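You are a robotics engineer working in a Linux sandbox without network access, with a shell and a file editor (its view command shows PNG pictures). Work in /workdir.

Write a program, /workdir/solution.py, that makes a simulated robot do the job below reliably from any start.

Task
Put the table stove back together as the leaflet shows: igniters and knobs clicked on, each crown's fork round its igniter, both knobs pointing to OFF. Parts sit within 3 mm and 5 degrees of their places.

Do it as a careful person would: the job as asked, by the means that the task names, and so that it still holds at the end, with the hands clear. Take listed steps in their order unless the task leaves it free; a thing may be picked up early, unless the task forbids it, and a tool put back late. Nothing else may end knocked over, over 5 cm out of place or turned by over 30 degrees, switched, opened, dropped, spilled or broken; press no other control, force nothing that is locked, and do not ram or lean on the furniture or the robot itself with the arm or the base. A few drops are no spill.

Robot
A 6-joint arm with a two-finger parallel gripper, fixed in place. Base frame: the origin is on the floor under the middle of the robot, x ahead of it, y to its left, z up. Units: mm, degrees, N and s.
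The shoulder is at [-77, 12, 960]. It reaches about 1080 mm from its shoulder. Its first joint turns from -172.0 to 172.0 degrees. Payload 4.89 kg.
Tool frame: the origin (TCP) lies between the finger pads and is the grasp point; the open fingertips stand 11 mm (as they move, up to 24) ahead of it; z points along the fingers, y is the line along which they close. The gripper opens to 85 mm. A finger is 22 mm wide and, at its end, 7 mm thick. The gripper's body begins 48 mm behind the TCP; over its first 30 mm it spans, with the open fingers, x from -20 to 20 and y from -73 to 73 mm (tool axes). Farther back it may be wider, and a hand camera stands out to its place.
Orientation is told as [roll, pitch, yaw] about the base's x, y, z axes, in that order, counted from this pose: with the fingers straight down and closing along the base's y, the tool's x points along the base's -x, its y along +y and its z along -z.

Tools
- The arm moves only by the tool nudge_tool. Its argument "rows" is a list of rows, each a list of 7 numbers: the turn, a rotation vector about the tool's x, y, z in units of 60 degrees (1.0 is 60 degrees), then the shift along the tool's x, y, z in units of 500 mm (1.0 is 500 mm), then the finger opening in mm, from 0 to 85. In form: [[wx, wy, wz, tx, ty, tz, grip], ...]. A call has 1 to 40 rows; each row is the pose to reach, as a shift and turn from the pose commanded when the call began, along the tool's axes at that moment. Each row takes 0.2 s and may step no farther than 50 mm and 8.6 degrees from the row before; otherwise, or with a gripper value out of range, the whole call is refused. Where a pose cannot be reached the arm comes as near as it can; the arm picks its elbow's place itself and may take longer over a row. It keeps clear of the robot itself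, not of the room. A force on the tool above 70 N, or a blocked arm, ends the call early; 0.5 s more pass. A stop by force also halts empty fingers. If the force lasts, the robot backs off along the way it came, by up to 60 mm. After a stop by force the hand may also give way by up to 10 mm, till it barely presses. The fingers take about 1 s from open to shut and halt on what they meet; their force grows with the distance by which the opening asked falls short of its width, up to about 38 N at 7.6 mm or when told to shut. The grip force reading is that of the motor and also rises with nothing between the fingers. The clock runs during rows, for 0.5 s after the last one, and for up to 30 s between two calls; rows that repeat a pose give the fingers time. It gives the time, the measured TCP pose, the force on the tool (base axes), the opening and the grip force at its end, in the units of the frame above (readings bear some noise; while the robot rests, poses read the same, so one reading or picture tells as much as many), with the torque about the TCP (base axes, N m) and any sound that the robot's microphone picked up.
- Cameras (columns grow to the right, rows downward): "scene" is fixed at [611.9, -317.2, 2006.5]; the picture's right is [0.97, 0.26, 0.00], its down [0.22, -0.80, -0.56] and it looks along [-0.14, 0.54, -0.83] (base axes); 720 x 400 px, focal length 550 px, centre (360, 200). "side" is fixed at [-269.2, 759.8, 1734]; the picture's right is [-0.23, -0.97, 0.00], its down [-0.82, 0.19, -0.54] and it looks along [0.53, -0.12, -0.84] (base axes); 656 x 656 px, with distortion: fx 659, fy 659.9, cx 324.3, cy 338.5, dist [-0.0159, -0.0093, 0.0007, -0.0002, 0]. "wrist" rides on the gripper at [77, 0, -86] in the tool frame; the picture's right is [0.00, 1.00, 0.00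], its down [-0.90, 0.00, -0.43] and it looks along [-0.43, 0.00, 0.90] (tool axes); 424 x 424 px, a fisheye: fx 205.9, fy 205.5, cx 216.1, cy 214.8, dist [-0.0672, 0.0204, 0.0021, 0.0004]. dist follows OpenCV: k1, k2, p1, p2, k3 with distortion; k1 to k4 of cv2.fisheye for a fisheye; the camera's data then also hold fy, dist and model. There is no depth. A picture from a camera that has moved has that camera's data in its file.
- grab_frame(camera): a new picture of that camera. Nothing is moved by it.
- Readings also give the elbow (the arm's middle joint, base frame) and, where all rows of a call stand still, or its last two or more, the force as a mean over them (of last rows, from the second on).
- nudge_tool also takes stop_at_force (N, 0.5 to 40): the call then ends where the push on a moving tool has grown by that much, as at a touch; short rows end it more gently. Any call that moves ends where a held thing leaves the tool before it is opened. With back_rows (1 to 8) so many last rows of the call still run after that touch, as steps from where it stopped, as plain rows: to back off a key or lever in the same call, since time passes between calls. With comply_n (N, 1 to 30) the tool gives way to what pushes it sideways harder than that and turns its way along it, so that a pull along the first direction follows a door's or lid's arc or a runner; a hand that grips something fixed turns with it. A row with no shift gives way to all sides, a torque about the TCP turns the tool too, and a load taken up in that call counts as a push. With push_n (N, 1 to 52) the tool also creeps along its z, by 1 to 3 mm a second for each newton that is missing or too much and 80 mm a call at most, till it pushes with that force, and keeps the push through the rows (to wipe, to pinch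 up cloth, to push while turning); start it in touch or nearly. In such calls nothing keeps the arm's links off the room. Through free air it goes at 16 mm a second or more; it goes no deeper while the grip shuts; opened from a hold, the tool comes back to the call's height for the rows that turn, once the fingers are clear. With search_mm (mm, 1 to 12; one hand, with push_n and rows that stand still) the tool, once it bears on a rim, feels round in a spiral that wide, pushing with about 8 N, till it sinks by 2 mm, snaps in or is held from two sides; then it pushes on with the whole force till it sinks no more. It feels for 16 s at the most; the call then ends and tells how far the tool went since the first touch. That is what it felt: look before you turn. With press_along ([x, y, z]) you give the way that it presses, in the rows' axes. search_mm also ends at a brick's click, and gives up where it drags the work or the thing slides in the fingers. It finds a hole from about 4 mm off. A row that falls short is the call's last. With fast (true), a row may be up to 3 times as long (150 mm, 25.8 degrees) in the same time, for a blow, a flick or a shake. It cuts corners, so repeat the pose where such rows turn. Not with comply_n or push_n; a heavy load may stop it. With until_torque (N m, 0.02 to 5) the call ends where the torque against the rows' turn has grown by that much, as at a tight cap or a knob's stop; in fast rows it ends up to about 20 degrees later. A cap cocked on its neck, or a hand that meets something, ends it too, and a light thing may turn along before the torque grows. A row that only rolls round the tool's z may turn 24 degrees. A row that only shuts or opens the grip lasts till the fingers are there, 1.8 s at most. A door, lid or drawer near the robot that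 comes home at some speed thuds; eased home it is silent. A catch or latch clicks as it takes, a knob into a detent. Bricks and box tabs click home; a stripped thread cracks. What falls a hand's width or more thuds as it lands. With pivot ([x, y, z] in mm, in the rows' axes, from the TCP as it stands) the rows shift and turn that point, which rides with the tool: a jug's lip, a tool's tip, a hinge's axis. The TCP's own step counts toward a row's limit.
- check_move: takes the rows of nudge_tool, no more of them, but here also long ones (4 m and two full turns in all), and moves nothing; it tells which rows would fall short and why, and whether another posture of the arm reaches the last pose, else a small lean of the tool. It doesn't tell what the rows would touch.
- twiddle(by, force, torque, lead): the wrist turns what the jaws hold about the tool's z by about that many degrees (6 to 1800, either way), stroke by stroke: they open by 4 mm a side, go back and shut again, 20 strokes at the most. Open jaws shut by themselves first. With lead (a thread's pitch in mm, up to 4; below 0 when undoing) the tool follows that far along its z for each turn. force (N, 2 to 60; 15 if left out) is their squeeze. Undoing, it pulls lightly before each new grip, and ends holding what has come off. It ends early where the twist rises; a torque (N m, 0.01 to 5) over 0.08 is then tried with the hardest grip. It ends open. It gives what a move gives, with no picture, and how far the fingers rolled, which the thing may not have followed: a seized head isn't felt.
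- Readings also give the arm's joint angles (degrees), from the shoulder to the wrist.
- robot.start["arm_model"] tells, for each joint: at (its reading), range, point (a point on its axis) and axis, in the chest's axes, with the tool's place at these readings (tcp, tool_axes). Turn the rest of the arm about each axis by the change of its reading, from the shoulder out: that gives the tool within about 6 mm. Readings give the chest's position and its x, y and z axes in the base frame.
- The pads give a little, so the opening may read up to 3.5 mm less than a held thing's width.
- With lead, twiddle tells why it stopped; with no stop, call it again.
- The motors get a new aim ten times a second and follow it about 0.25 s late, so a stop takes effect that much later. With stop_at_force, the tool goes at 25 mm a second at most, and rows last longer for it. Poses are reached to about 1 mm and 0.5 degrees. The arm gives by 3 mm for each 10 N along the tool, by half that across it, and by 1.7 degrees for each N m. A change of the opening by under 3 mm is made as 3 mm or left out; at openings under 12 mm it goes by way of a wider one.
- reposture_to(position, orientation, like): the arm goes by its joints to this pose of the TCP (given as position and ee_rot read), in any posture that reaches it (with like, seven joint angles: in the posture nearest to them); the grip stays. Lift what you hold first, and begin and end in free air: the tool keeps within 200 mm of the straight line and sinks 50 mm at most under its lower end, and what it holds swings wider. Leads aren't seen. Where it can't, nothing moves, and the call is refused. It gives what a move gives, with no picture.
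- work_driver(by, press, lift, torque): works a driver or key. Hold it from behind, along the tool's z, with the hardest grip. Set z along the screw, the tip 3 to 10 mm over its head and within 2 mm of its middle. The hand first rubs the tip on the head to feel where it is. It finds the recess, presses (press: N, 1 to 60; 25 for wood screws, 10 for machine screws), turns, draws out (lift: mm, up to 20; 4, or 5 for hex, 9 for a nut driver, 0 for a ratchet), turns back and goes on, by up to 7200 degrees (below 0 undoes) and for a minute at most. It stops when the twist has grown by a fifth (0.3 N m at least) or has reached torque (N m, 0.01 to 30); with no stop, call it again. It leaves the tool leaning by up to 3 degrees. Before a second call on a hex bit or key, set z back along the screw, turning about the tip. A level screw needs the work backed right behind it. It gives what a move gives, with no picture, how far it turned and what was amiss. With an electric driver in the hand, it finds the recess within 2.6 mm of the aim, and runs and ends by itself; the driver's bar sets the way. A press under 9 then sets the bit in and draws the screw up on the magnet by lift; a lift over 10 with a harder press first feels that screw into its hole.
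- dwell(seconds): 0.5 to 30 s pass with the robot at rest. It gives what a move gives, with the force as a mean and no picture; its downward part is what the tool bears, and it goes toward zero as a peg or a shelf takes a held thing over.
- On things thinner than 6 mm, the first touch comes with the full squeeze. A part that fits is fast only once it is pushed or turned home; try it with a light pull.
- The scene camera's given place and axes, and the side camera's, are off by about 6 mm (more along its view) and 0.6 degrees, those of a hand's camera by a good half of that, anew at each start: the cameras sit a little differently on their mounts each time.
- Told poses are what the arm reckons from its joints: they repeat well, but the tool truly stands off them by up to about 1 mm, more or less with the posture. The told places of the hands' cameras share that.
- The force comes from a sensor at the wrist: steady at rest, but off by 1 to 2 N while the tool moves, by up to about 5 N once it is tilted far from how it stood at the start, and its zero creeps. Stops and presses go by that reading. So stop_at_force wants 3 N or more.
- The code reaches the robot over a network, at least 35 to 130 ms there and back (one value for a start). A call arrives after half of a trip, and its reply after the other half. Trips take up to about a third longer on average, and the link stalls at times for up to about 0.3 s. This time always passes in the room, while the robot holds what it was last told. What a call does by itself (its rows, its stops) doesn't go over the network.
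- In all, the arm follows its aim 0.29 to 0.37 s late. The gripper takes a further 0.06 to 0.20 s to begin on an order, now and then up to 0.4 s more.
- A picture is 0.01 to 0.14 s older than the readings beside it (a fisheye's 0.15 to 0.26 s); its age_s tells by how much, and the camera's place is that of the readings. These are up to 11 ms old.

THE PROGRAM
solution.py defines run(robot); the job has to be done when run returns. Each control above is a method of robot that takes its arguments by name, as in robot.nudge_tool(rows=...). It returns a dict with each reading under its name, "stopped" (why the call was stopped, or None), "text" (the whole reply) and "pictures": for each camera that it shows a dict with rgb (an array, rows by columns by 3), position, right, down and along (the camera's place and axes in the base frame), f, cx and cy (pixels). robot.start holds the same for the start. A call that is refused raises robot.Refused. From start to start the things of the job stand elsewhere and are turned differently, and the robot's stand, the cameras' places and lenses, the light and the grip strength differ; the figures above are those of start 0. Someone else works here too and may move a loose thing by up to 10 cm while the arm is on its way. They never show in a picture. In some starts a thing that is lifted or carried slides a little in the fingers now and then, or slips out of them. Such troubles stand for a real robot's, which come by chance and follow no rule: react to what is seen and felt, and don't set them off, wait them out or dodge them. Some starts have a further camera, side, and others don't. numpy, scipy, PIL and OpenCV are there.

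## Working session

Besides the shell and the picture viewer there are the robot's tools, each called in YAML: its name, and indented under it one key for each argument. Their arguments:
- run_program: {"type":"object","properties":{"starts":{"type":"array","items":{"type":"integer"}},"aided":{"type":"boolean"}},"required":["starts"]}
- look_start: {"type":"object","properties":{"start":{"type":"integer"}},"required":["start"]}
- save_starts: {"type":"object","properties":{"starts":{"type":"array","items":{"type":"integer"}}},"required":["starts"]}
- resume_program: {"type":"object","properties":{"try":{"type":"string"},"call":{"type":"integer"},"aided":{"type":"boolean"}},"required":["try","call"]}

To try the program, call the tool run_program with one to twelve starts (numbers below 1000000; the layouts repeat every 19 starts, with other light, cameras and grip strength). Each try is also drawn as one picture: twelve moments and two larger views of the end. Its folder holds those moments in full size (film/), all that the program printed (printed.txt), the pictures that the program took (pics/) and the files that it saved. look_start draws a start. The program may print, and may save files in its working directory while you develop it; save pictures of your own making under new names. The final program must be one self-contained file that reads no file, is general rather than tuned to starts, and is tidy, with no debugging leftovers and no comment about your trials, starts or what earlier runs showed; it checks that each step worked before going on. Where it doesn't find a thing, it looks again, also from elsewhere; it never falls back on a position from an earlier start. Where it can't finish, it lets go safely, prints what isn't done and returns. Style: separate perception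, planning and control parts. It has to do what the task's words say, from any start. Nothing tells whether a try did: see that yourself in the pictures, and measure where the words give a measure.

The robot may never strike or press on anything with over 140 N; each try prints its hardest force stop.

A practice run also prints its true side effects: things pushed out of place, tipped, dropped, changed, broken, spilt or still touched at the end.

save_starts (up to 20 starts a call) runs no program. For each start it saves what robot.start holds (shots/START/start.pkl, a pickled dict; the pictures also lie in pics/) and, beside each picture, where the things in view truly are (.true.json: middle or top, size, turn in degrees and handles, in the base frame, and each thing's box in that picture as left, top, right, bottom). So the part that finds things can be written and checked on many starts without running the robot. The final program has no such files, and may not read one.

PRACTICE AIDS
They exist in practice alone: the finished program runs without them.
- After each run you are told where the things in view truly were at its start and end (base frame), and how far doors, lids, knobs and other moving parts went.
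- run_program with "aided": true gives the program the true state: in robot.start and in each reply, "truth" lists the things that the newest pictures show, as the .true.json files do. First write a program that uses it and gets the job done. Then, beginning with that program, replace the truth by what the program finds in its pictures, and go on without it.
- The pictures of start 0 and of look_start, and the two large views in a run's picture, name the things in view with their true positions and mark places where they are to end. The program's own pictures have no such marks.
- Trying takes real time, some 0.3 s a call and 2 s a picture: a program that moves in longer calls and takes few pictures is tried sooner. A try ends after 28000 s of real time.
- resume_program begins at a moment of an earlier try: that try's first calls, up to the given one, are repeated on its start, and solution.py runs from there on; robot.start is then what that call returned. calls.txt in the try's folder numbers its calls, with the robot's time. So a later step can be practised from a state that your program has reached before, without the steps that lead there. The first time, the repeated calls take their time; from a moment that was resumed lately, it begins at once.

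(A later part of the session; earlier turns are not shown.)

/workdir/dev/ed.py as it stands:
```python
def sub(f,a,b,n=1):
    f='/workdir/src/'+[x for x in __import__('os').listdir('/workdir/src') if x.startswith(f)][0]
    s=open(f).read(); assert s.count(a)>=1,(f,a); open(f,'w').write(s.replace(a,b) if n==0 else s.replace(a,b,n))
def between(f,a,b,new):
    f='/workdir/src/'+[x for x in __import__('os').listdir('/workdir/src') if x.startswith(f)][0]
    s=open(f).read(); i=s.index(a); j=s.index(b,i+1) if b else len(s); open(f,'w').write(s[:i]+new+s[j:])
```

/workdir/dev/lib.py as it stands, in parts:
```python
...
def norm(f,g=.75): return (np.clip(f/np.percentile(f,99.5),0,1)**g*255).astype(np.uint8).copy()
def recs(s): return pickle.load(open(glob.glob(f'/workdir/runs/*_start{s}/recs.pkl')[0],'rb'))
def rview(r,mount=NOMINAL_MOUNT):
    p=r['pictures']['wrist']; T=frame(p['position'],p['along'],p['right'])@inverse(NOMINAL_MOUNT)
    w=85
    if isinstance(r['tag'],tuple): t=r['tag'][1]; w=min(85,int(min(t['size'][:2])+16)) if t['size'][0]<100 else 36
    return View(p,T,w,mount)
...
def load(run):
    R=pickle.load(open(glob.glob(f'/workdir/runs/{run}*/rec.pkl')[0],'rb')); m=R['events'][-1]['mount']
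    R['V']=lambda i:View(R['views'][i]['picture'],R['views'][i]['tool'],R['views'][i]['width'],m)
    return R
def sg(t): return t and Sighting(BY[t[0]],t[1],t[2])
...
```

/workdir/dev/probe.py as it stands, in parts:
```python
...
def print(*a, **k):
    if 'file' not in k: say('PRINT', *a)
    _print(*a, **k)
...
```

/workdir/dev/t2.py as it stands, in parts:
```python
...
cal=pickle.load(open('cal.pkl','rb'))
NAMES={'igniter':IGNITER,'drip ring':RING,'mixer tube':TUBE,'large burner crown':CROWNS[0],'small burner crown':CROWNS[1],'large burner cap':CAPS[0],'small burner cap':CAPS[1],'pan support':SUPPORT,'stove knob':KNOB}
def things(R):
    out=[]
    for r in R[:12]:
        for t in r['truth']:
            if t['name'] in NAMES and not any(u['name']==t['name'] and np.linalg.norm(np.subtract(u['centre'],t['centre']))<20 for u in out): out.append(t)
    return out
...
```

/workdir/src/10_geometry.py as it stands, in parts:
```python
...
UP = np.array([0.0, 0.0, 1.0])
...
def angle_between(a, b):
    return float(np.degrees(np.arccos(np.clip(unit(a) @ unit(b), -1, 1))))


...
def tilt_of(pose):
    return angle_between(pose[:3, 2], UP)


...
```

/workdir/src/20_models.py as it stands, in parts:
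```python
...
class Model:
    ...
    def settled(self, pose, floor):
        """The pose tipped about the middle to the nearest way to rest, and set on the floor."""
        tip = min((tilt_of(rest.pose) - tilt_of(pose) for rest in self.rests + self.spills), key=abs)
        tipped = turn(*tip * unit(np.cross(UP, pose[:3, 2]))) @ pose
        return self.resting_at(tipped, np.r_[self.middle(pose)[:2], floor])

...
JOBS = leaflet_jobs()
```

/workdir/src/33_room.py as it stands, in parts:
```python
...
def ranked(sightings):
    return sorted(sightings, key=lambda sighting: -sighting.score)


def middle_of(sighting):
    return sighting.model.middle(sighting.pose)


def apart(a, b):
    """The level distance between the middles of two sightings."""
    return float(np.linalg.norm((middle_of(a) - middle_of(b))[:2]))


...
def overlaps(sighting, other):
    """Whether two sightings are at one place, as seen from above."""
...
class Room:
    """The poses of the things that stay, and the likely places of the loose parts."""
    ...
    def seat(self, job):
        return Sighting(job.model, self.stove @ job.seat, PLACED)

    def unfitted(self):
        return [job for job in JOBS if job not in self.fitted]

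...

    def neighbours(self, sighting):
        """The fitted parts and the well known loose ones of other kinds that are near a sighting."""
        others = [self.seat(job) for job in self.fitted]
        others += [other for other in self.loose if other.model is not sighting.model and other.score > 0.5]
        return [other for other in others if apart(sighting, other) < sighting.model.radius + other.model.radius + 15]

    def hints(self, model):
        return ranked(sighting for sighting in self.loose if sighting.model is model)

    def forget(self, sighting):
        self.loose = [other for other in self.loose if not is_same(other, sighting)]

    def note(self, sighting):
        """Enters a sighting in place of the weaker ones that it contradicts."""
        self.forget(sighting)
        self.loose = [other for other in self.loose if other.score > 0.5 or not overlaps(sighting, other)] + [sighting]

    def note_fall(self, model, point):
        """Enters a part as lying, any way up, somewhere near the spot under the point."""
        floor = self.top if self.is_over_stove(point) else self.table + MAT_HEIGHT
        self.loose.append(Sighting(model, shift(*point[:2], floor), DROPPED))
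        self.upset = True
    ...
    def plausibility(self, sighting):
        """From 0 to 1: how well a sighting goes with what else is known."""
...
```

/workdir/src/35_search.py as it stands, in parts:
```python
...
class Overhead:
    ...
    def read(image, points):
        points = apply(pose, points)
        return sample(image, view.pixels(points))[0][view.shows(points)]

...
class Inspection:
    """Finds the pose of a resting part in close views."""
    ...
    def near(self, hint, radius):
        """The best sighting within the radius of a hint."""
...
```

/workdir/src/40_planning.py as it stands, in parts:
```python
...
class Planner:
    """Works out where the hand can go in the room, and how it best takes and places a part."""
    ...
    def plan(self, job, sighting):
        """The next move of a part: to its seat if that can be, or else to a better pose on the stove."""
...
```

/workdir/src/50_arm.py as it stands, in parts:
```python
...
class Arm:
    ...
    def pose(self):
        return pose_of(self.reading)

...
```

```bash
cd /workdir && cat src/60_job.py
```

```text
# ======================================================================================
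# Control: the job
# ======================================================================================

# Scores at which a sighting is believed at once, where nothing better is found, and where the hand
# has just left the part. The igniter is white on pale ground, so less is asked of it.
SURE, LIKELY, FAINT = 0.42, 0.3, 0.17
MOVES_PER_PART = 14


class Finder:
    """Moves the hand's camera about to find the stove and its parts."""

    def __init__(self, arm, planner, room):
        self.arm, self.planner, self.room = arm, planner, room

    def places_to_seek_stove(self):
        pictures = self.arm.robot.start["pictures"]
        views = [View(picture) for name, picture in pictures.items() if name != "wrist"]
        yield from (pose[:3, 3] for pose in stove_guesses(views)[:3])
        for azimuth in (45, 10, 80, -25, 115, -60):
            yield apply(turn(z=azimuth), [600, 0, USUAL_STOVE_TOP])

    def find_stove(self):
        """Finds the stove, and by it the exact place of the camera on the hand."""
        for place in self.places_to_seek_stove():
            with suppress(Setback):
                view = self.arm.look_from(self.planner.stove_viewpoint(place))
                self.room.stove = spot_stove(view)
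                if self.room.stove is None:
                    continue
                views = [view] + [self.arm.look_from(pose) for pose in self.planner.calibration_viewpoints()]
                result = calibrate(self.room.stove, views)
                if result:
                    self.room.stove, self.arm.mount = result
                    return
        raise GaveUp("the stove was not found")

    def check_stove(self, view):
        """Corrects the stove's pose by a view of it; tells whether it still stood where it was."""
        room, held = self.room, self.arm.held
        covers = room.covers()[1:] + ([(held.model, view.tool @ held.pose)] if held else [])
        result = fit(STOVE, room.stove, [view], [0.7, 0.7, 0.2, 0.02, 0.02, 0.15], (4, 3, 2, 1.5), covers)
        if result.support[0] > 0.3:
            room.stove = result.pose
            return True
        stove = spot_stove(self.arm.look_from(self.planner.stove_viewpoint(room.stove[:3, 3])))
        if stove is not None and gap(stove, room.stove)[0] > 4:
            room.stove = shift(*stove[:2, 3], room.top) @ turn(z=heading(stove[:3, 0]))
        return False

    def views_from(self, poses):
        self.arm.opening = FULL_OPENING
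        return self.arm.look_from_all(poses)

    def close_views(self, hint, distance=100):
        poses = self.planner.close_viewpoints(hint, distance)
        return self.views_from(sorted(poses, key=lambda pose: gap(self.arm.aim, pose)[1]))

    def survey(self, tier, also_stove=True):
        """Looks over the whole table for the parts that aren't fitted yet."""
        room = self.room
        views = self.views_from(self.planner.survey_viewpoints(tier))
        if room.mats is None:
            room.mats = spot_mats(views, room.row_frame(), room.stove)
        if room.leaflet is None:
            room.leaflet = spot_leaflet(views, room.row_frame(), room.stove)
        wanted, room.loose = [job.model for job in room.unfitted()], []
        room.loose = [sighting for level, has_floor in levels(room)[:None if also_stove else 1]
                      for sighting in spot_parts(wanted, views, room, level, has_floor)]

    def examine(self, hint, views):
        """The part at the hint, or else the best of its kind round about."""
        if len(views) < 2:
            return hint._replace(score=0.0)
        inspection = Inspection(hint.model, views, self.room)
        sighting = inspection.near(hint, 20)
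        if hint.score == PLACED and sighting.score > FAINT and apart(sighting, hint) < 20 and hint.model is IGNITER:
            return sighting._replace(score=max(sighting.score, SURE))
        return sighting if sighting.score >= SURE else ranked([sighting, inspection.near(hint, 130)])[0]

    def inspect(self, hint):
        """Looks closely for a part, and from more sides where in doubt; gives the sighting and the views."""
        views = self.close_views(hint)
        sighting = self.examine(hint, views)
        if sighting.score < SURE and hint.score > 0.45:
            wide = self.views_from(self.planner.wide_viewpoints(hint))
            sighting = ranked([sighting, self.examine(hint, wide)])[0]
        if sighting.score > FAINT and apart(sighting, hint) > 25:
            views = self.close_views(sighting)
            sighting = self.examine(sighting, views)
        return sighting, views

    def locate(self, model):
        """A loose part of this kind and the views that show it; looks from new places where none is known."""
        room = self.room
        for tier in (0, 1, 2, None):
            doubtful = []
            for hint in room.hints(model):
                sighting, views = self.inspect(hint)
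                room.forget(hint)
                if sighting.score >= SURE:
                    room.note(sighting._replace(score=max(hint.score, sighting.score)))
                    return sighting, views
                if sighting.score > (0.22 if model is IGNITER else LIKELY):
                    doubtful.append((sighting, views))
            for sighting, _ in doubtful:
                room.note(sighting)
            if doubtful:
                return max(doubtful, key=lambda pair: pair[0].score)
            room.upset |= tier != 0
            if tier is not None:
                self.survey(tier)
        raise GaveUp(f"no {model.name} was found")

    def right_way_round(self, igniter, views):
        """The igniter with its z axis pointing away from the end that has the socket."""
        if is_lying(igniter.pose):
            views = [self.arm.look_from(pose) for pose in self.planner.end_viewpoints(igniter)]
            foot, top = (socket_darkness(igniter.pose, view) for view in views)
            wrong = top > foot
        else:
            socket_up = np.mean([socket_darkness(igniter.pose, view) for view in views]) > 0.39
            wrong = socket_up == (tilt_of(igniter.pose) < 90)
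        return igniter._replace(pose=IGNITER.end_for_end(igniter.pose)) if wrong else igniter

    def is_in_place(self, job, views):
        sighting = Inspection(job.model, views, self.room).on_seat(job)
        return sighting.score > 0.2 and self.room.is_seated(job, sighting)


class Assembler:
    """Fits the parts one after the other."""

    def __init__(self, robot):
        self.room = Room(np.add(robot.start["chest position"], robot.start["arm_model"]["point"][0]))
        self.planner = Planner(self.room)
        self.arm = Arm(robot, self.planner)
        self.finder = Finder(self.arm, self.planner, self.room)
        self.pressed_home = set()

    def close_on(self, tool, grasp, approach):
        """Lowers the open fingers round a part and shuts them; tells what is amiss, if anything."""
        arm = self.arm
        arm.move([backed(tool, approach)])
        if not arm.feel(tool, 4):
            if gap(arm.pose, tool)[0] > 3.5:
                return "met something beside"
            arm.move([backed(arm.aim, 0.7)])
        arm.grip(0)
        if not -4 < arm.width - grasp.width < 2.5:
            arm.grip(grasp.opening)
            return "not closed on"
        return None

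    def pick(self, sighting, grasp, views):
        arm, room, model = self.arm, self.room, sighting.model
        tips = apply(sighting.pose @ grasp.tool, hand_points(grasp.opening))[:, 2].min()
        approach = apply(sighting.pose, model.hull)[:, 2].max() + 12 - tips
        arm.opening = grasp.opening
        view = arm.look_from(backed(sighting.pose @ grasp.tool, approach))
        if fit(model, sighting.pose, [view], [1] * 6, (3, 2), room.covers()).support[0] < min(0.2, sighting.score / 3):
            room.misses.append((sighting, sighting.pose @ grasp.tool))
            raise Setback(f"the {model.name} is no longer where it was seen")
        tool = Inspection(model, views + [view], room).refined(sighting.pose) @ grasp.tool
        trouble = self.close_on(tool, grasp, approach)
        if trouble:
            room.misses.append((sighting, tool))
            arm.move([backed(arm.aim, approach)], 10)
            raise Setback(f"the fingers have {trouble} the {model.name}")
        miss = untwist(inverse(arm.pose) @ tool)
        arm.held = Hold(model, shift(miss[0], 0, miss[2]) @ inverse(grasp.tool), grasp.width)
        room.forget(sighting)
        room.misses.clear()
        arm.move([backed(arm.aim, approach)], 8)

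    def release(self):
        """Lets go of the held part and draws the hand back; gives the part as it was let go."""
        sighting = self.arm.carried
        self.arm.let_go(round(self.arm.held.width) + 7)
        self.arm.move([backed(self.arm.aim, 30)], 8)
        return sighting

    def hand_at(self, goals):
        """The hand's pose that brings the held part to one of the goals."""
        tool, _ = self.planner.placing(self.arm.held, goals, self.room.things())
        if tool is None:
            raise Setback(f"the {self.arm.held.model.name} can't be set down as it is held")
        return tool

    def put_down(self, goals):
        tool = self.hand_at(goals)
        self.arm.travel(raised(tool, 10))
        self.arm.aim = self.arm.pose
        self.arm.feel(raised(tool, -6), 3, step=2)
        self.room.note(self.release())

    def check_hold(self, view):
        self.arm.held = self.arm.held._replace(pose=spot_held(self.arm.held, view))

    def hand_at_seat(self, job):
        """The hand's pose that seats the held part, turned as little as can be from how it is now."""
        seat, held = self.room.seat(job).pose, self.arm.held.pose
        spin = heading((inverse(seat) @ self.arm.pose @ held)[:3, 0])
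        if job.model.symmetry:
            spin -= wrap(spin, job.model.symmetry)
        return seat @ turn(z=spin) @ inverse(held)

    def insert(self, job):
        """Brings the held part down on its seat and presses it home; tells whether it went in."""
        arm, seating = self.arm, SEATINGS[job.model]
        tool, hover = self.hand_at(self.planner.seats(job)), seating.depth + 6
        for offset in ((0, 0, 0), (0, 0, 0), (1.5, 0, 2.5), (-1.5, 0, -2.5), (0, 1.5, 0), (0, -1.5, 0)):
            view = arm.look_from(raised(tool, hover))
            self.check_hold(view)
            if not self.finder.check_stove(view):
                tool = self.hand_at(self.planner.seats(job))
                continue
            tool = self.hand_at_seat(job)
            aim = tool @ arm.held.pose @ shift(*offset[:2]) @ turn(z=offset[2]) @ inverse(arm.held.pose)
            arm.move([raised(aim, hover)])
            arm.clicked = False
            arm.feel(raised(aim, -3), 4, step=2)
            if arm.pose[2, 3] - tool[2, 3] > seating.slack:
                arm.search(10, 4)
            if arm.pose[2, 3] - tool[2, 3] < seating.slack and (not seating.clicks or self.press_home()):
                return True
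            arm.aim = arm.pose
            arm.move([raised(arm.aim, max(3, tool[2, 3] + hover - arm.aim[2, 3]))], 5)
        return False

    def press_home(self):
        arm = self.arm
        if not arm.clicked:
            arm.feel(raised(arm.aim, -22), 24, step=1.5)
        if not arm.clicked:
            arm.search(28, 3)
        return arm.clicked

    def check_seat(self, job):
        """Tells whether the part is seen on its seat; if not, it counts as loose again."""
        seat = self.room.seat(job)
        if self.finder.is_in_place(job, self.finder.close_views(seat, distance=70)):
            return True
        self.room.note(seat)
        return False

    def advance(self, job):
        """Makes one move with a part; tells whether that has fitted it."""
        sighting, views = self.finder.locate(job.model)
        if self.room.is_seated(job, sighting) and (job in self.pressed_home or not SEATINGS[job.model].clicks):
            self.room.forget(sighting)
            return True
        if job.model is IGNITER and (not is_lying(sighting.pose) or self.planner.shows_both_ends(sighting)):
            sighting = self.finder.right_way_round(sighting, views)
        plan = self.planner.plan(job, sighting)
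        if plan.grasp is None:
            raise GaveUp(f"the {job.model.name} is out of reach")
        self.pressed_home.discard(job)
        self.pick(sighting, plan.grasp, views)
        if not plan.seats:
            self.put_down(plan.goals)
            return False
        if not self.insert(job):
            raise Setback("it would not go in")
        self.pressed_home.add(job)
        self.release()
        return self.check_seat(job)

    def empty_hand(self, job):
        if self.arm.held:
            self.put_down(self.planner.aside(job, self.arm.carried))

    def fit_part(self, job):
        for _ in range(MOVES_PER_PART):
            try:
                self.empty_hand(job)
                if self.advance(job):
                    self.room.fitted.append(job)
                    return
            except Setback as setback:
                print(f"{job.name}: {setback}")
                if isinstance(setback, Slip):
                    self.room.note_fall(setback.model, setback.point)
        raise GaveUp(f"the {job.name} could not be fitted")

    def recheck(self):
        """Looks over the parts that lie on top; those that are out of place count as loose again."""
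        for job in JOBS:
            if job.model in (*CAPS, SUPPORT, KNOB):
                self.room.fitted.remove(job)
                if self.check_seat(job):
                    self.room.fitted.append(job)

    def assemble(self):
        self.finder.find_stove()
        self.finder.survey(0, also_stove=False)
        for job in JOBS:
            self.fit_part(job)
        self.recheck()
        for job in self.room.unfitted():
            self.fit_part(job)

    def withdraw(self):
        """Sets down what is still held, and lifts the empty hand clear."""
        arm = self.arm
        if arm.held:
            with suppress(Setback):
                self.empty_hand(self.room.unfitted()[0])
        if arm.held:
            with suppress(Setback):
                arm.feel(raised(arm.aim, -250), 4)
            arm.let_go(round(arm.width) + 10)
        arm.move([self.planner.within_reach(raised(arm.aim, max(0, self.room.top + 220 - arm.aim[2, 3])))], 20)


def run(robot):
    assembler = Assembler(robot)
    try:
        assembler.assemble()
        print("The stove is assembled.")
    except GaveUp as trouble:
        print(f"Stopped, as {trouble}. Not fitted: {', '.join(job.name for job in assembler.room.unfitted())}.")
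    assembler.withdraw()
```

```bash
cd /workdir && cat dev/probe.py dev/lib.py dev/t8.py dev/t14.py dev/t2.py dev/ed.py build.sh
```

```text
# ---------------------------------------------------------------- dev probe
import pickle, time, traceback
np.set_printoptions(precision=1, suppress=True, linewidth=220)
LOG = open('log.txt', 'w'); REC = {'views': [], 'events': []}; ST = {'n': 0, 'truth': [], 'asm': None}
TRUE = {'large crown': 'large burner crown', 'small crown': 'small burner crown', 'large cap': 'large burner cap', 'small cap': 'small burner cap', 'knob': 'stove knob'}
def say(*a): print(f"[{ST['n']} t{ST['asm'].arm.reading['t']:.0f}]", *a, file=LOG, flush=True)
def loc(p):
    S = ST['asm'].room.stove
    return np.round(p if S is None else apply(inverse(S), p), 1)
def versus(s):
    M = s.model; c = apply(s.pose, (M.hull.min(0) * [1, 1, 0] + M.hull.max(0)) / 2)
    T = [t for t in ST['truth'] if t['name'] == TRUE.get(M.name, M.name)]
    out = f"{M.name} at {loc(c)} tilt {tilt_of(s.pose):.0f} score {s.score:.2f}"
    if T:
        t = min(T, key=lambda t: np.linalg.norm(c - t['centre'])); out += f" ERR {c - t['centre']} truetilt {t['tilt']}"
        if M.symmetry: out += f" dyaw {wrap(heading(s.pose[:3, 0]) - t['yaw'], M.symmetry):.1f}"
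        if is_lying(s.pose): out += f" axisdot {(np.array(t['centre']) - c) @ s.pose[:3, 2]:.1f}"
    return out
def hook(cls, name, after=None, before=None):
    old = getattr(cls, name)
    def new(self, *a, **k):
        pre = before(self, *a, **k) if before else None
        r = old(self, *a, **k)
        if after: after(self, r, pre, *a, **k)
        return r
    setattr(cls, name, new)
class Spy:
    def __init__(s, r): s.r = r; s.start = r.start; s.Refused = r.Refused
    def nudge_tool(s, **k):
        ST['n'] += 1; r = s.r.nudge_tool(**k)
        extra = [l for l in r['text'].split('\n') if l and not l.startswith(('chest', 'elbow', 'joint', 't:', 'force', 'mean force', 'position', 'ee_rot', 'moment', 'grip_width', 'finger_force'))]
        if extra: say('   call', {a: b for a, b in k.items() if a not in ('rows', 'press_along')}, loc(np.array(r['position'])), 'F', r['force'], 'w', r['grip_width'], ' | '.join(extra).replace("; the commanded pose now lies on the row's line, as far along as the tool got", '').replace('the force on the tool changed by as much as was asked', 'F')[:260])
        return r
    def grab_frame(s, **k):
        ST['n'] += 1; r = s.r.grab_frame(**k); ST['truth'] = r.get('truth', []); ST['pic'] = r['pictures'][k['camera']]; return r
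def _look(self, v, pre):
    v.index = len(REC['views']); REC['views'].append(dict(picture=ST['pic'], tool=v.tool, width=self.width, truth=ST['truth'], call=ST['n']))
hook(Arm, 'look', _look)
def ev(kind, **k):
    a = ST['asm']; REC['events'].append(dict(kind=kind, stove=a.room.stove, mount=a.arm.mount, mats=a.room.mats, leaflet=a.room.leaflet, upset=a.room.upset, others=[pk(x) for x in a.room.loose], jobs=[j.name for j in a.room.fitted], fitted=len(a.room.fitted), call=ST['n'], last=len(REC['views']) - 1, **k))
pk = lambda s: s and (s.model.name, s.pose, s[2])
hook(Finder, 'find_stove', lambda s, r, p: say('stove', untwist(s.room.stove), 'mount', untwist(inverse(NOMINAL_MOUNT) @ s.arm.mount)))
hook(Finder, 'survey', lambda s, r, p, tier, **k: (say('survey', tier, len(s.room.loose), 'mats', s.room.mats is not None, 'leaflet', s.room.leaflet is not None), ev('survey', loose=[pk(x) for x in s.room.loose])))
hook(Finder, 'examine', lambda s, r, p, hint, views: (say('examine', [v.index for v in views], f'hint {hint.score:.2f}', versus(r) if r.score > .15 else f'NONE {loc(middle_of(hint))}', f'{time.process_time() - p:.0f}s'), ev('examine', hint=pk(hint), views=[v.index for v in views], result=pk(r))), lambda *a: time.process_time())
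hook(Finder, 'right_way_round', lambda s, r, p, g, views: (say('ends', versus(r)), ev('ends', sighting=pk(g), result=pk(r))))
def _plan(s, r, p, job, g):
    if r.grasp is None: return say('NO PLAN')
    T = g.pose @ r.grasp.tool; say(f"plan seats={r.seats} cost {r.cost:.1f} graspcost {r.grasp.cost:.1f} open {r.grasp.opening} lean {angle_between(T[:3, 2], -UP):.0f} posture {np.array(s.posture(T))} took {time.process_time() - p:.1f}")
hook(Planner, 'plan', _plan, lambda *a: time.process_time())
hook(Assembler, 'pick', lambda s, r, p, g, grasp, views: (say('picked', s.arm.width), ev('pick', sighting=pk(g), held=pk(s.arm.held))))
def _hold(s, r, p, v):
    d = inverse(v.tool) @ v.tool @ s.arm.held.pose; m = s.arm.held.model
    say('hold', v.index, 'moved', m.middle(d) - m.middle(p), Rotation.from_matrix(d[:3, :3] @ p[:3, :3].T).as_rotvec(degrees=True), versus(Sighting(m, v.tool @ d, 1))); ev('hold', before=p, held=pk(s.arm.held))
hook(Assembler, 'check_hold', _hold, lambda s, v: s.arm.held.pose)
hook(Finder, 'check_stove', lambda s, r, p, v: (not r or gap(p, s.room.stove)[0] > .8) and say('stovefit', r, untwist(inverse(p) @ s.room.stove)), lambda s, v: s.room.stove)
hook(Assembler, 'insert', lambda s, r, p, job: say('inserted', r, untwist(inverse(s.room.stove @ job.seat) @ s.arm.pose @ s.arm.held.pose)[:3]))
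hook(Assembler, 'put_down', lambda s, r, p, goals: say('put down', versus(s.room.loose[-1])))
hook(Assembler, 'fit_part', None, lambda s, job: say('=====', job.name))
hook(Assembler, 'check_seat', lambda s, r, p, job: (say('SEATED' if r else 'NOT SEATED', versus(ST['polished'])), ev('seat', ok=r, result=pk(ST['polished']))))
hook(Inspection, 'on_seat', lambda s, r, p, job: ST.update(polished=r))
hook(Assembler, '__init__', lambda s, r, p, robot: ST.update(asm=s))
_sd = socket_darkness
def socket_darkness(pose, view):
    r = _sd(pose, view); say(f'darkness {r:.2f}'); return r
_print = print
def print(*a, **k):
    if 'file' not in k: say('PRINT', *a)
    _print(*a, **k)
_run = run
def run(robot):
    try: _run(Spy(robot))
    except Exception: say(traceback.format_exc()); _print(traceback.format_exc()[-600:])
    finally:
        pickle.dump(REC, open('rec.pkl', 'wb'))
import glob, json, pickle, sys, time, os, re
for f in sorted(glob.glob('/workdir/src/*.py')): exec(compile(open(f).read(),f,'exec'))
np.set_printoptions(precision=2,suppress=True,linewidth=220)
def grid(ims,n):
    ims=list(ims)
    while len(ims)%n: ims.append(ims[0]*0)
    return np.vstack([np.hstack(ims[i:i+n]) for i in range(0,len(ims),n)])
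def save(n,rgb): cv2.imwrite('/workdir/tmp/'+n,np.ascontiguousarray(rgb[...,::-1]) if rgb.ndim==3 else rgb)
def norm(f,g=.75): return (np.clip(f/np.percentile(f,99.5),0,1)**g*255).astype(np.uint8).copy()
def recs(s): return pickle.load(open(glob.glob(f'/workdir/runs/*_start{s}/recs.pkl')[0],'rb'))
def rview(r,mount=NOMINAL_MOUNT):
    p=r['pictures']['wrist']; T=frame(p['position'],p['along'],p['right'])@inverse(NOMINAL_MOUNT)
    w=85
    if isinstance(r['tag'],tuple): t=r['tag'][1]; w=min(85,int(min(t['size'][:2])+16)) if t['size'][0]<100 else 36
    return View(p,T,w,mount)
def overlay(view,model,pose,size=300,w=None,covers=(),text=''):
    e=visible_edges(model,pose,view,covers); uv=view.pixels(apply(pose,e.points)); al=view.pixels(apply(pose,model.hull))
    c=(al.min(0)+al.max(0))/2; w=w or max(np.ptp(al,axis=0))+20; k=size/w
    M=np.array([[k,0,size/2-k*c[0]],[0,k,size/2-k*c[1]]]); im=norm(cv2.warpAffine(view.image,M,(size,size),flags=cv2.INTER_CUBIC)+1e-3)
    for p in uv: cv2.circle(im,tuple(np.round((M[:,:2]@p+M[:,2])*16).astype(int)),13,(255,0,0),-1,cv2.LINE_AA,4)
    cv2.putText(im,text,(3,14),0,.45,(255,255,0),1,cv2.LINE_AA)
    return im
def truth_stove(R):
    st=[t for t in R[0]['truth'] if t['name']=='table stove'][0]; return shift(*st['centre'][:2],800)@turn(z=st['yaw'])
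ALL=[IGNITER,RING,TUBE,SUPPORT,KNOB]+CROWNS+CAPS; BY={m.name:m for m in ALL}
def load(run):
    R=pickle.load(open(glob.glob(f'/workdir/runs/{run}*/rec.pkl')[0],'rb')); m=R['events'][-1]['mount']
    R['V']=lambda i:View(R['views'][i]['picture'],R['views'][i]['tool'],R['views'][i]['width'],m)
    return R
def sg(t): return t and Sighting(BY[t[0]],t[1],t[2])
def crop(view,point,w,size=250,text=''):
    c=view.pixels(np.array([point]))[0]; k=size/w
    im=norm(cv2.warpAffine(view.image,np.array([[k,0,size/2-k*c[0]],[0,k,size/2-k*c[1]]]),(size,size),flags=cv2.INTER_CUBIC)+1e-3)
    cv2.putText(im,text,(3,14),0,.45,(255,0,0),1,cv2.LINE_AA); return im

def room_at(e):
    room=Room(np.array([-77,12,960.])); room.stove=e['stove']; room.mats=e.get('mats'); room.leaflet=e.get('leaflet'); room.upset=e.get('upset',False)
    room.loose=[sg(x) for x in e.get('others',[])]; room.fitted=[j for j in JOBS if j.name in e['jobs']] if 'jobs' in e else JOBS[:e['fitted']]
    return room
__name__='x'; exec(open('t2.py').read())
W=[j.model for j in JOBS]; rows={}; out={}
for s in eval(sys.argv[1]):
    R=recs(s); m,S=cal[s]; V=[rview(r,m) for r in [R[1]]+R[8:12]]; T=things(R); t0=time.time()
    room=Room(np.array([60,0,960.])); room.stove=S; room.mats=spot_mats(V,room.row_frame(),S); room.leaflet=spot_leaflet(V,room.row_frame(),S)
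    room.loose=F=spot_parts(W,V,room,*levels(room)[0]); line=[]
    out[s]=(room.mats,room.leaflet,[(f.model.name,f.pose,f.score) for f in F])
    for name,M in NAMES.items():
        own=[f for f in F if f.model is M]; ok=[any(t['name']==name and np.linalg.norm(middle_of(f)-t['centre'])<13 for t in T) for f in own]; n=W.count(M)
        tr=min([f.score for f,o in zip(own,ok) if o]+[1]); fa=max([f.score for f,o in zip(own,ok) if not o]+[0])
        if sum(ok[:n])<n or tr-fa<.1 or tr<.4: line.append(name+':'+' '.join(f"{'T' if o else 'f'}{f.score:.2f}" for f,o in zip(own,ok)))
    print(s,room.mats is not None,room.leaflet is not None,round(time.time()-t0),' | '.join(line))
    for k in range(12,len(R),3):
        t=R[k]['tag'][1]
        if t['name'] not in NAMES or (s,k)==(31,12): continue
        M=NAMES[t['name']]; V=[rview(r,m) for r in R[k:k+3]]; t0=time.time()
        hint=min(room.hints(M),key=lambda h:np.linalg.norm(middle_of(h)-t['centre']))
        f=Inspection(M,V[:2],room).near(hint,20); dt=time.time()-t0; g=Inspection(M,V,room).refined(f.pose)
        cen=lambda p:apply(p,(M.hull.min(0)*[1,1,0]+M.hull.max(0)*[1,1,0]+[0,0,M.height])/2)
        e=cen(g)-t['centre']; tl=min(tilt_of(g),180-tilt_of(g)); y=wrap(heading(g[:3,0])-t['yaw'],M.symmetry) if M.symmetry else 0
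        d=np.linalg.norm(cen(f.pose)-cen(g))
        rows.setdefault(M.name,[]).append([*e,tl-t['tilt'],y,f.score,d,dt])
        if np.abs(e).max()>(3.5 if M is IGNITER else 2.2) or abs(tl-t['tilt'])>3 or abs(y)>2.5 or d>1 or f.score<.45: print('   ',s,k,M.name,t['tilt'],np.array(rows[M.name][-1]))
for n,a in rows.items(): a=np.array(a); print(n,len(a),'mean',a.mean(0)[:5],'sd',a.std(0)[:5],'score',a[:,5].min().round(2),'t',a[:,7].max().round(1))
pickle.dump(out,open(f'survey{s}.pkl','wb'))
__name__='x'; exec(open('t2.py').read())
sv=pickle.load(open('survey.pkl','rb')); BY={m.name:m for m in NAMES.values()}
for s in eval(sys.argv[1]):
    R=recs(s); T=things(R); room=Room(np.array([60,0,960.])); room.stove=cal[s][1]; room.leaflet=spot_leaflet([rview(r,cal[s][0]) for r in [R[1]]+R[8:12]],room.row_frame(),room.stove)
    room.loose=[Sighting(BY[n],p,sc) for n,p,sc in sv[s] if any(NAMES[t['name']].name==n and np.linalg.norm(BY[n].middle(p)-t['centre'])<13 for t in T)]
    out=[]; t0=time.time()
    for job in leaflet_jobs():
        if not room.hints(job.model): out.append('MISSING'); continue
        g=room.hints(job.model)[0]; room.loose=[o for o in room.loose if not(o.model is g.model and apart(o,g)<15)]
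        t=min(T,key=lambda t:np.linalg.norm(middle_of(g)-t['centre']))
        if t['tilt'] in (0,90): g=g._replace(pose=shift(*middle_of(g)[:2],t['foot_top_z'][0]+(t['foot_top_z'][0] in(746,747,738,739))*(748 if t['foot_top_z'][0]>745 else 740)-(t['foot_top_z'][0] in(746,747,738,739))*t['foot_top_z'][0]+room.top-800)@turn(z=heading(g.pose[:3,2 if t['tilt'] else 0]))@g.model.rests[-1 if t['tilt'] else 0].pose)
        room.loose.append(g); p=room.plan(job,g)
        if p.grasp is None: out.append(job.model.name[-5:]+':NONE')
        else: out.append(f"{job.model.name[-4:]}:{p.cost:.0f}/{angle_between((g.pose@p.grasp.tool)[:3,2],-UP):.0f}{'' if p.seats else '*'}")
        room.forget(g); room.fitted.append(job)
    print(s,' '.join(out),round(time.time()-t0))
exec(open('lib.py').read())
cal=pickle.load(open('cal.pkl','rb'))
NAMES={'igniter':IGNITER,'drip ring':RING,'mixer tube':TUBE,'large burner crown':CROWNS[0],'small burner crown':CROWNS[1],'large burner cap':CAPS[0],'small burner cap':CAPS[1],'pan support':SUPPORT,'stove knob':KNOB}
def things(R):
    out=[]
    for r in R[:12]:
        for t in r['truth']:
            if t['name'] in NAMES and not any(u['name']==t['name'] and np.linalg.norm(np.subtract(u['centre'],t['centre']))<20 for u in out): out.append(t)
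    return out
if __name__=='__main__':
  stats={}
  for s in range(19,38):
    R=recs(s); m,S=cal[s]; V=[rview(r,m) for r in [R[1]]+R[8:12]]; T=things(R); t0=time.time()
    O=[Overhead(v,v.eye,340,744,2.) for v in V]
    for name,M in NAMES.items():
        c=sorted([(sc,i,M.middle(p)) for o in O for i in range(len(M.rests)) for sc,p in o.matches(M,i,4)],key=lambda x:-x[0])
        u=[]
        for x in c:
            if not any(np.linalg.norm(x[2][:2]-y[2][:2])<10 and x[1]==y[1] for y in u): u.append(x)
        for t in T:
            if t['name']!=name: continue
            ri=int(t['tilt']>45); uu=[x for x in u if x[1]==ri]
            k=[i for i,x in enumerate(uu) if np.linalg.norm(x[2][:2]-t['centre'][:2])<12]
            stats.setdefault((name,ri),[]).append((k[0],round(uu[k[0]][0],2)) if k else (99,s))
  print(time.time()-t0)
  for k,v in stats.items(): print(k,len(v),'worst ranks',sorted(v)[::-1][:7],'low',sorted(x[1] for x in v)[:5])
def sub(f,a,b,n=1):
    f='/workdir/src/'+[x for x in __import__('os').listdir('/workdir/src') if x.startswith(f)][0]
    s=open(f).read(); assert s.count(a)>=1,(f,a); open(f,'w').write(s.replace(a,b) if n==0 else s.replace(a,b,n))
def between(f,a,b,new):
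    f='/workdir/src/'+[x for x in __import__('os').listdir('/workdir/src') if x.startswith(f)][0]
    s=open(f).read(); i=s.index(a); j=s.index(b,i+1) if b else len(s); open(f,'w').write(s[:i]+new+s[j:])
#!/bin/bash
cd /workdir; cat src/*.py > solution.py; [ "$1" = dev ] && cat dev/probe.py >> solution.py; python3 -c "import ast;ast.parse(open('solution.py').read())"; wc -l solution.py
```

```bash
cd /workdir/dev && cat > t37.py <<'EOF'
__name__='x'; exec(open('t2.py').read())
sv={**pickle.load(open('survey27.pkl','rb')),**pickle.load(open('survey37.pkl','rb'))}
for s,k in ((22,18),(29,24)):
    R=recs(s); m,S=cal[s]; room=Room(np.array([60,0,960.])); room.stove=S; room.mats,room.leaflet,L=sv[s]; room.loose=[sg(x) for x in L]
    t=R[k]['tag'][1]; M=NAMES[t['name']]; V=[rview(r,m) for r in R[k:k+3]]
    print(s,k,t['name'],t['centre'],t['tilt'])
    for o in room.loose:
        d=np.linalg.norm(middle_of(o)-t['centre'])
        if d<70: print('   ',o.model.name,middle_of(o),round(tilt_of(o.pose)),round(o.score,2),round(d))
    for u in things(R):
        d=np.linalg.norm(np.subtract(u['centre'],t['centre']))
        if d<70: print('   true',u['name'],u['centre'],u['tilt'])
    hint=min(room.hints(M),key=lambda h:np.linalg.norm(middle_of(h)-t['centre']))
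    I=Inspection(M,V[:2],room); f=I.near(hint,20); print('near',middle_of(f),tilt_of(f.pose),f.score,room.plausibility(f),room.plausibility(hint),[o.model.name for o in room.neighbours(f)])
EOF
python3 t37.py
```

```text
22 18 small burner cap [769.0, 482.0, 756.0] 0
    large crown [763.54 485.36 751.59] 8 0.28 8
    small crown [770.67 481.73 749.04] 8 0.4 7
    large cap [775.05 484.68 744.57] 16 0.51 13
    small cap [770.25 481.74 753.04] 1 0.92 3
   true small burner cap [769.0, 482.0, 756.0] 0
near [769.65 481.77 754.94] 0.004080042226195366 0.18673824014508777 0.20777777777777778 0.06611111111111106 ['large cap']
29 24 stove knob [557.0, 212.0, 759.0] 20
    small crown [565.51 212.95 748.92] 11 0.3 13
    small cap [555.71 216.78 749.24] 14 0.51 11
    knob [558.24 211.8  760.16] 12 0.43 2
   true stove knob [557.0, 212.0, 759.0] 20
near [560.78 214.   763.62] 15.118592962371068 0.18863747293204725 0.4952173913043478 0.1256521739130435 ['small cap']
```

```bash
cd /workdir/dev && cat > /tmp/e.py <<'EOF'
exec(open('/workdir/dev/ed.py').read())
sub('33','''    def neighbours(self, sighting):
        """The fitted parts and the well known loose ones of other kinds that are near a sighting."""
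        others = [self.seat(job) for job in self.fitted]
        others += [other for other in self.loose if other.model is not sighting.model and other.score > 0.5]
        return [other for other in others if apart(sighting, other) < sighting.model.radius + other.model.radius + 15]

    def hints(self, model):
        return ranked(sighting for sighting in self.loose if sighting.model is model)
''','''    def hints(self, model):
        return ranked(sighting for sighting in self.loose if sighting.model is model)

    def is_well_known(self, hint):
        """Whether a hint is good, and among the best few of its kind, of which only so many are loose."""
        better = sum(other.score > hint.score for other in self.hints(hint.model))
        return hint.score > 0.5 and better < sum(job.model is hint.model for job in self.unfitted())

    def neighbours(self, sighting):
        """The fitted parts and the well known loose ones of other kinds that are near a sighting."""
        others = [self.seat(job) for job in self.fitted] + self.loose
        near = [other for other in others if apart(sighting, other) < sighting.model.radius + other.model.radius + 15]
        return [other for other in near if any(other is loose for loose in self.loose) <= (
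            other.model is not sighting.model and self.is_well_known(other))]
''')
between('33','    def neighbours(self','    def forget(','''    def neighbours(self, sighting):
        """The fitted parts and the well known loose ones of other kinds that are near a sighting."""
        def is_near(other):
            return apart(sighting, other) < sighting.model.radius + other.model.radius + 15

        return list(filter(is_near, map(self.seat, self.fitted))) + [
            other for other in self.loose
            if other.model is not sighting.model and is_near(other) and self.is_well_known(other)]

''')
sub('33','''        self.loose = [other for other in self.loose if other.score > 0.5 or not overlaps(sighting, other)] + [sighting]
''','''        self.loose = [other for other in self.loose if not overlaps(sighting, other) or self.is_well_known(other)]
        self.loose.append(sighting)
''')
EOF
python3 /tmp/e.py && python3 t37.py | grep near
cat > t14.py <<'EOF'
__name__='x'; exec(open('t2.py').read())
sv={**pickle.load(open('survey27.pkl','rb')),**pickle.load(open('survey37.pkl','rb'))}
for s in eval(sys.argv[1]):
    R=recs(s); T=things(R); m,S=cal[s]; room=Room(np.array([-77,12,960.])); room.stove=S; room.mats,room.leaflet,L=sv[s]; room.loose=[sg(x) for x in L]; P=Planner(room)
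    out=[]; t0=time.time()
    for job in JOBS:
        if not room.hints(job.model): out.append('MISSING'); continue
        g=room.hints(job.model)[0]; room.forget(g)
        t=min(T,key=lambda t:np.linalg.norm(middle_of(g)-t['centre']))
        if t['tilt'] in (0,90): g=g._replace(pose=job.model.settled(g.pose,room.table+(8 if t['foot_top_z'][0]>744 else 0)))
        room.note(g); p=P.plan(job,g)
        if p.grasp is None: out.append(job.model.name[-5:]+':NONE')
        else: out.append(f"{job.model.name[-4:]}:{p.cost:.0f}/{angle_between((g.pose@p.grasp.tool)[:3,2],-UP):.0f}{'' if p.seats else '*'}")
        room.forget(g); room.fitted.append(job)
    print(s,' '.join(out),round(time.time()-t0))
EOF
python3 -c "
import pickle;r=pickle.load(open('/workdir/shots/0/start.pkl','rb')) if __import__('os').path.exists('/workdir/shots/0/start.pkl') else None
print(r and (r['chest position'],r['arm_model']['point'][0]))"; ls ../shots | head -30 | tr '\n' ' '
```

```text
near [769.65 481.77 754.94] 0.004080042226195366 0.8987401932116523 1.0 1.0 []
near [557.84 212.11 760.1 ] 19.380704232084454 0.8311742233693156 1.0 1.0 []
([-0.1, 0.1, 959.9], [60.0, 0.0, 0.0])
0 1 10 11 12 13 14 15 16 17 18 2 3 4 5 6 7 8 9 
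```

```bash
cd /workdir/dev && sed -i 's/\[-77,12,960.\]/[60,0,960.]/' lib.py t14.py && (python3 t14.py "range(19,29)" > /tmp/a.txt 2>&1 & python3 t14.py "range(29,38)" > /tmp/b.txt 2>&1; wait; cat /tmp/a.txt /tmp/b.txt); cd .. && ./build.sh dev
```

```text
19 iter:4/0* iter:8/12* ring:3/14 ring:3/14 tube:1/0 tube:1/0 rown:0/0 rown:0/0  cap:0/0  cap:0/0 port:0/3 port:0/0 knob:1/0 knob:1/0 25
20 iter:1/8 iter:4/12* ring:3/14 ring:3/14 tube:1/0 tube:1/0 rown:0/0 rown:0/0  cap:0/0  cap:0/4 port:0/5 port:0/0 knob:1/11 knob:1/0 25
21 iter:19/18* iter:9/25* ring:3/14 ring:3/14 tube:2/8 tube:1/0 rown:0/0 rown:0/0  cap:0/0  cap:0/0 port:0/0 port:0/3 knob:1/0 knob:1/0 31
22 iter:2/0* iter:2/0* ring:3/14 ring:3/14 tube:1/0 tube:1/0 rown:0/0 rown:0/0  cap:1/0  cap:0/0 port:0/0 port:1/8 knob:1/0 knob:1/0 25
23 iter:3/12* iter:6/12* ring:3/14 ring:3/14 tube:1/0 tube:1/0 rown:0/0 rown:0/0  cap:1/7  cap:0/0 port:0/6 port:4/25 knob:1/4 knob:1/0 21
24 iter:2/0* iter:2/0* ring:3/14 ring:3/14 tube:1/0 tube:1/0 rown:0/0 rown:0/0  cap:5/25  cap:0/0 port:0/6 port:2/16 knob:1/0 knob:1/15 20
25 iter:2/0* iter:2/0* ring:3/14 ring:3/14 tube:1/0 tube:10/35* rown:0/0 rown:0/0  cap:0/0  cap:0/0 port:0/0 port:0/0 knob:1/16 knob:1/8 25
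26 iter:2/0* iter:12/0* ring:3/14 ring:3/14 tube:2/8 tube:1/0 rown:0/0 rown:0/0  cap:0/0  cap:2/17 port:0/0 port:0/4 knob:1/0 knob:1/0 31
27 iter:8/14* iter:2/0* ring:3/14 ring:3/14 tube:1/0 tube:2/0 rown:0/0 rown:0/0  cap:4/6  cap:0/0 port:0/0 port:0/0 knob:1/0 knob:1/0 30
28 iter:15/28* iter:3/12* ring:3/14 ring:3/14 tube:1/0 tube:1/0 rown:0/0 rown:0/0  cap:4/7  cap:0/0 port:0/3 port:0/0 knob:4/16 knob:1/0 28
29 iter:1/0 iter:2/0* ring:3/14 ring:3/14 tube:1/0 tube:1/0 rown:0/0 rown:0/0  cap:0/0  cap:0/0 port:0/4 port:0/0 knob:2/0 knob:2/12 28
30 iter:1/8 iter:12/7* ring:3/14 ring:3/14 tube:1/0 tube:1/0 rown:0/0 rown:0/0  cap:1/8  cap:0/0 port:0/0 port:0/8 knob:1/0 knob:1/0 28
31 iter:2/0* iter:3/12* ring:3/14 ring:3/14 tube:1/0 tube:1/0 rown:0/0 rown:0/0  cap:1/8  cap:0/0 port:0/0 port:5/25 knob:1/0 knob:2/8 27
32 iter:4/12* iter:4/14* ring:3/14 ring:3/14 tube:1/0 tube:1/0 rown:0/0 rown:0/0  cap:0/0  cap:0/0 port:0/0 port:0/0 knob:1/0 knob:1/0 26
33 iter:1/8 iter:4/0* ring:3/14 ring:3/14 tube:1/0 tube:1/0 rown:0/0 rown:0/0  cap:0/0  cap:0/0 port:0/3 port:0/0 knob:1/0 knob:1/7 28
34 iter:1/8 iter:2/0* ring:3/14 ring:3/14 tube:1/0 tube:1/0 rown:0/0 rown:0/0  cap:1/19  cap:0/0 port:0/0 port:0/0 knob:2/11 knob:1/2 30
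35 iter:2/0* iter:3/12* ring:3/14 ring:3/14 tube:1/0 tube:1/0 rown:0/0 rown:0/0  cap:2/8  cap:0/0 port:0/3 port:2/16 knob:1/0 knob:12/35 25
36 iter:2/0* iter:6/7* ring:3/14 ring:3/14 tube:1/0 tube:1/0 rown:0/0 rown:0/0  cap:0/0  cap:0/0 port:0/0 port:0/0 knob:1/0 knob:1/0 27
37 iter:2/0* iter:2/0* ring:3/14 ring:3/14 tube:1/0 tube:2/8 rown:0/0 rown:0/0  cap:1/8  cap:2/22 port:0/4 port:1/8 knob:1/0 knob:1/0 21
1967 solution.py
```

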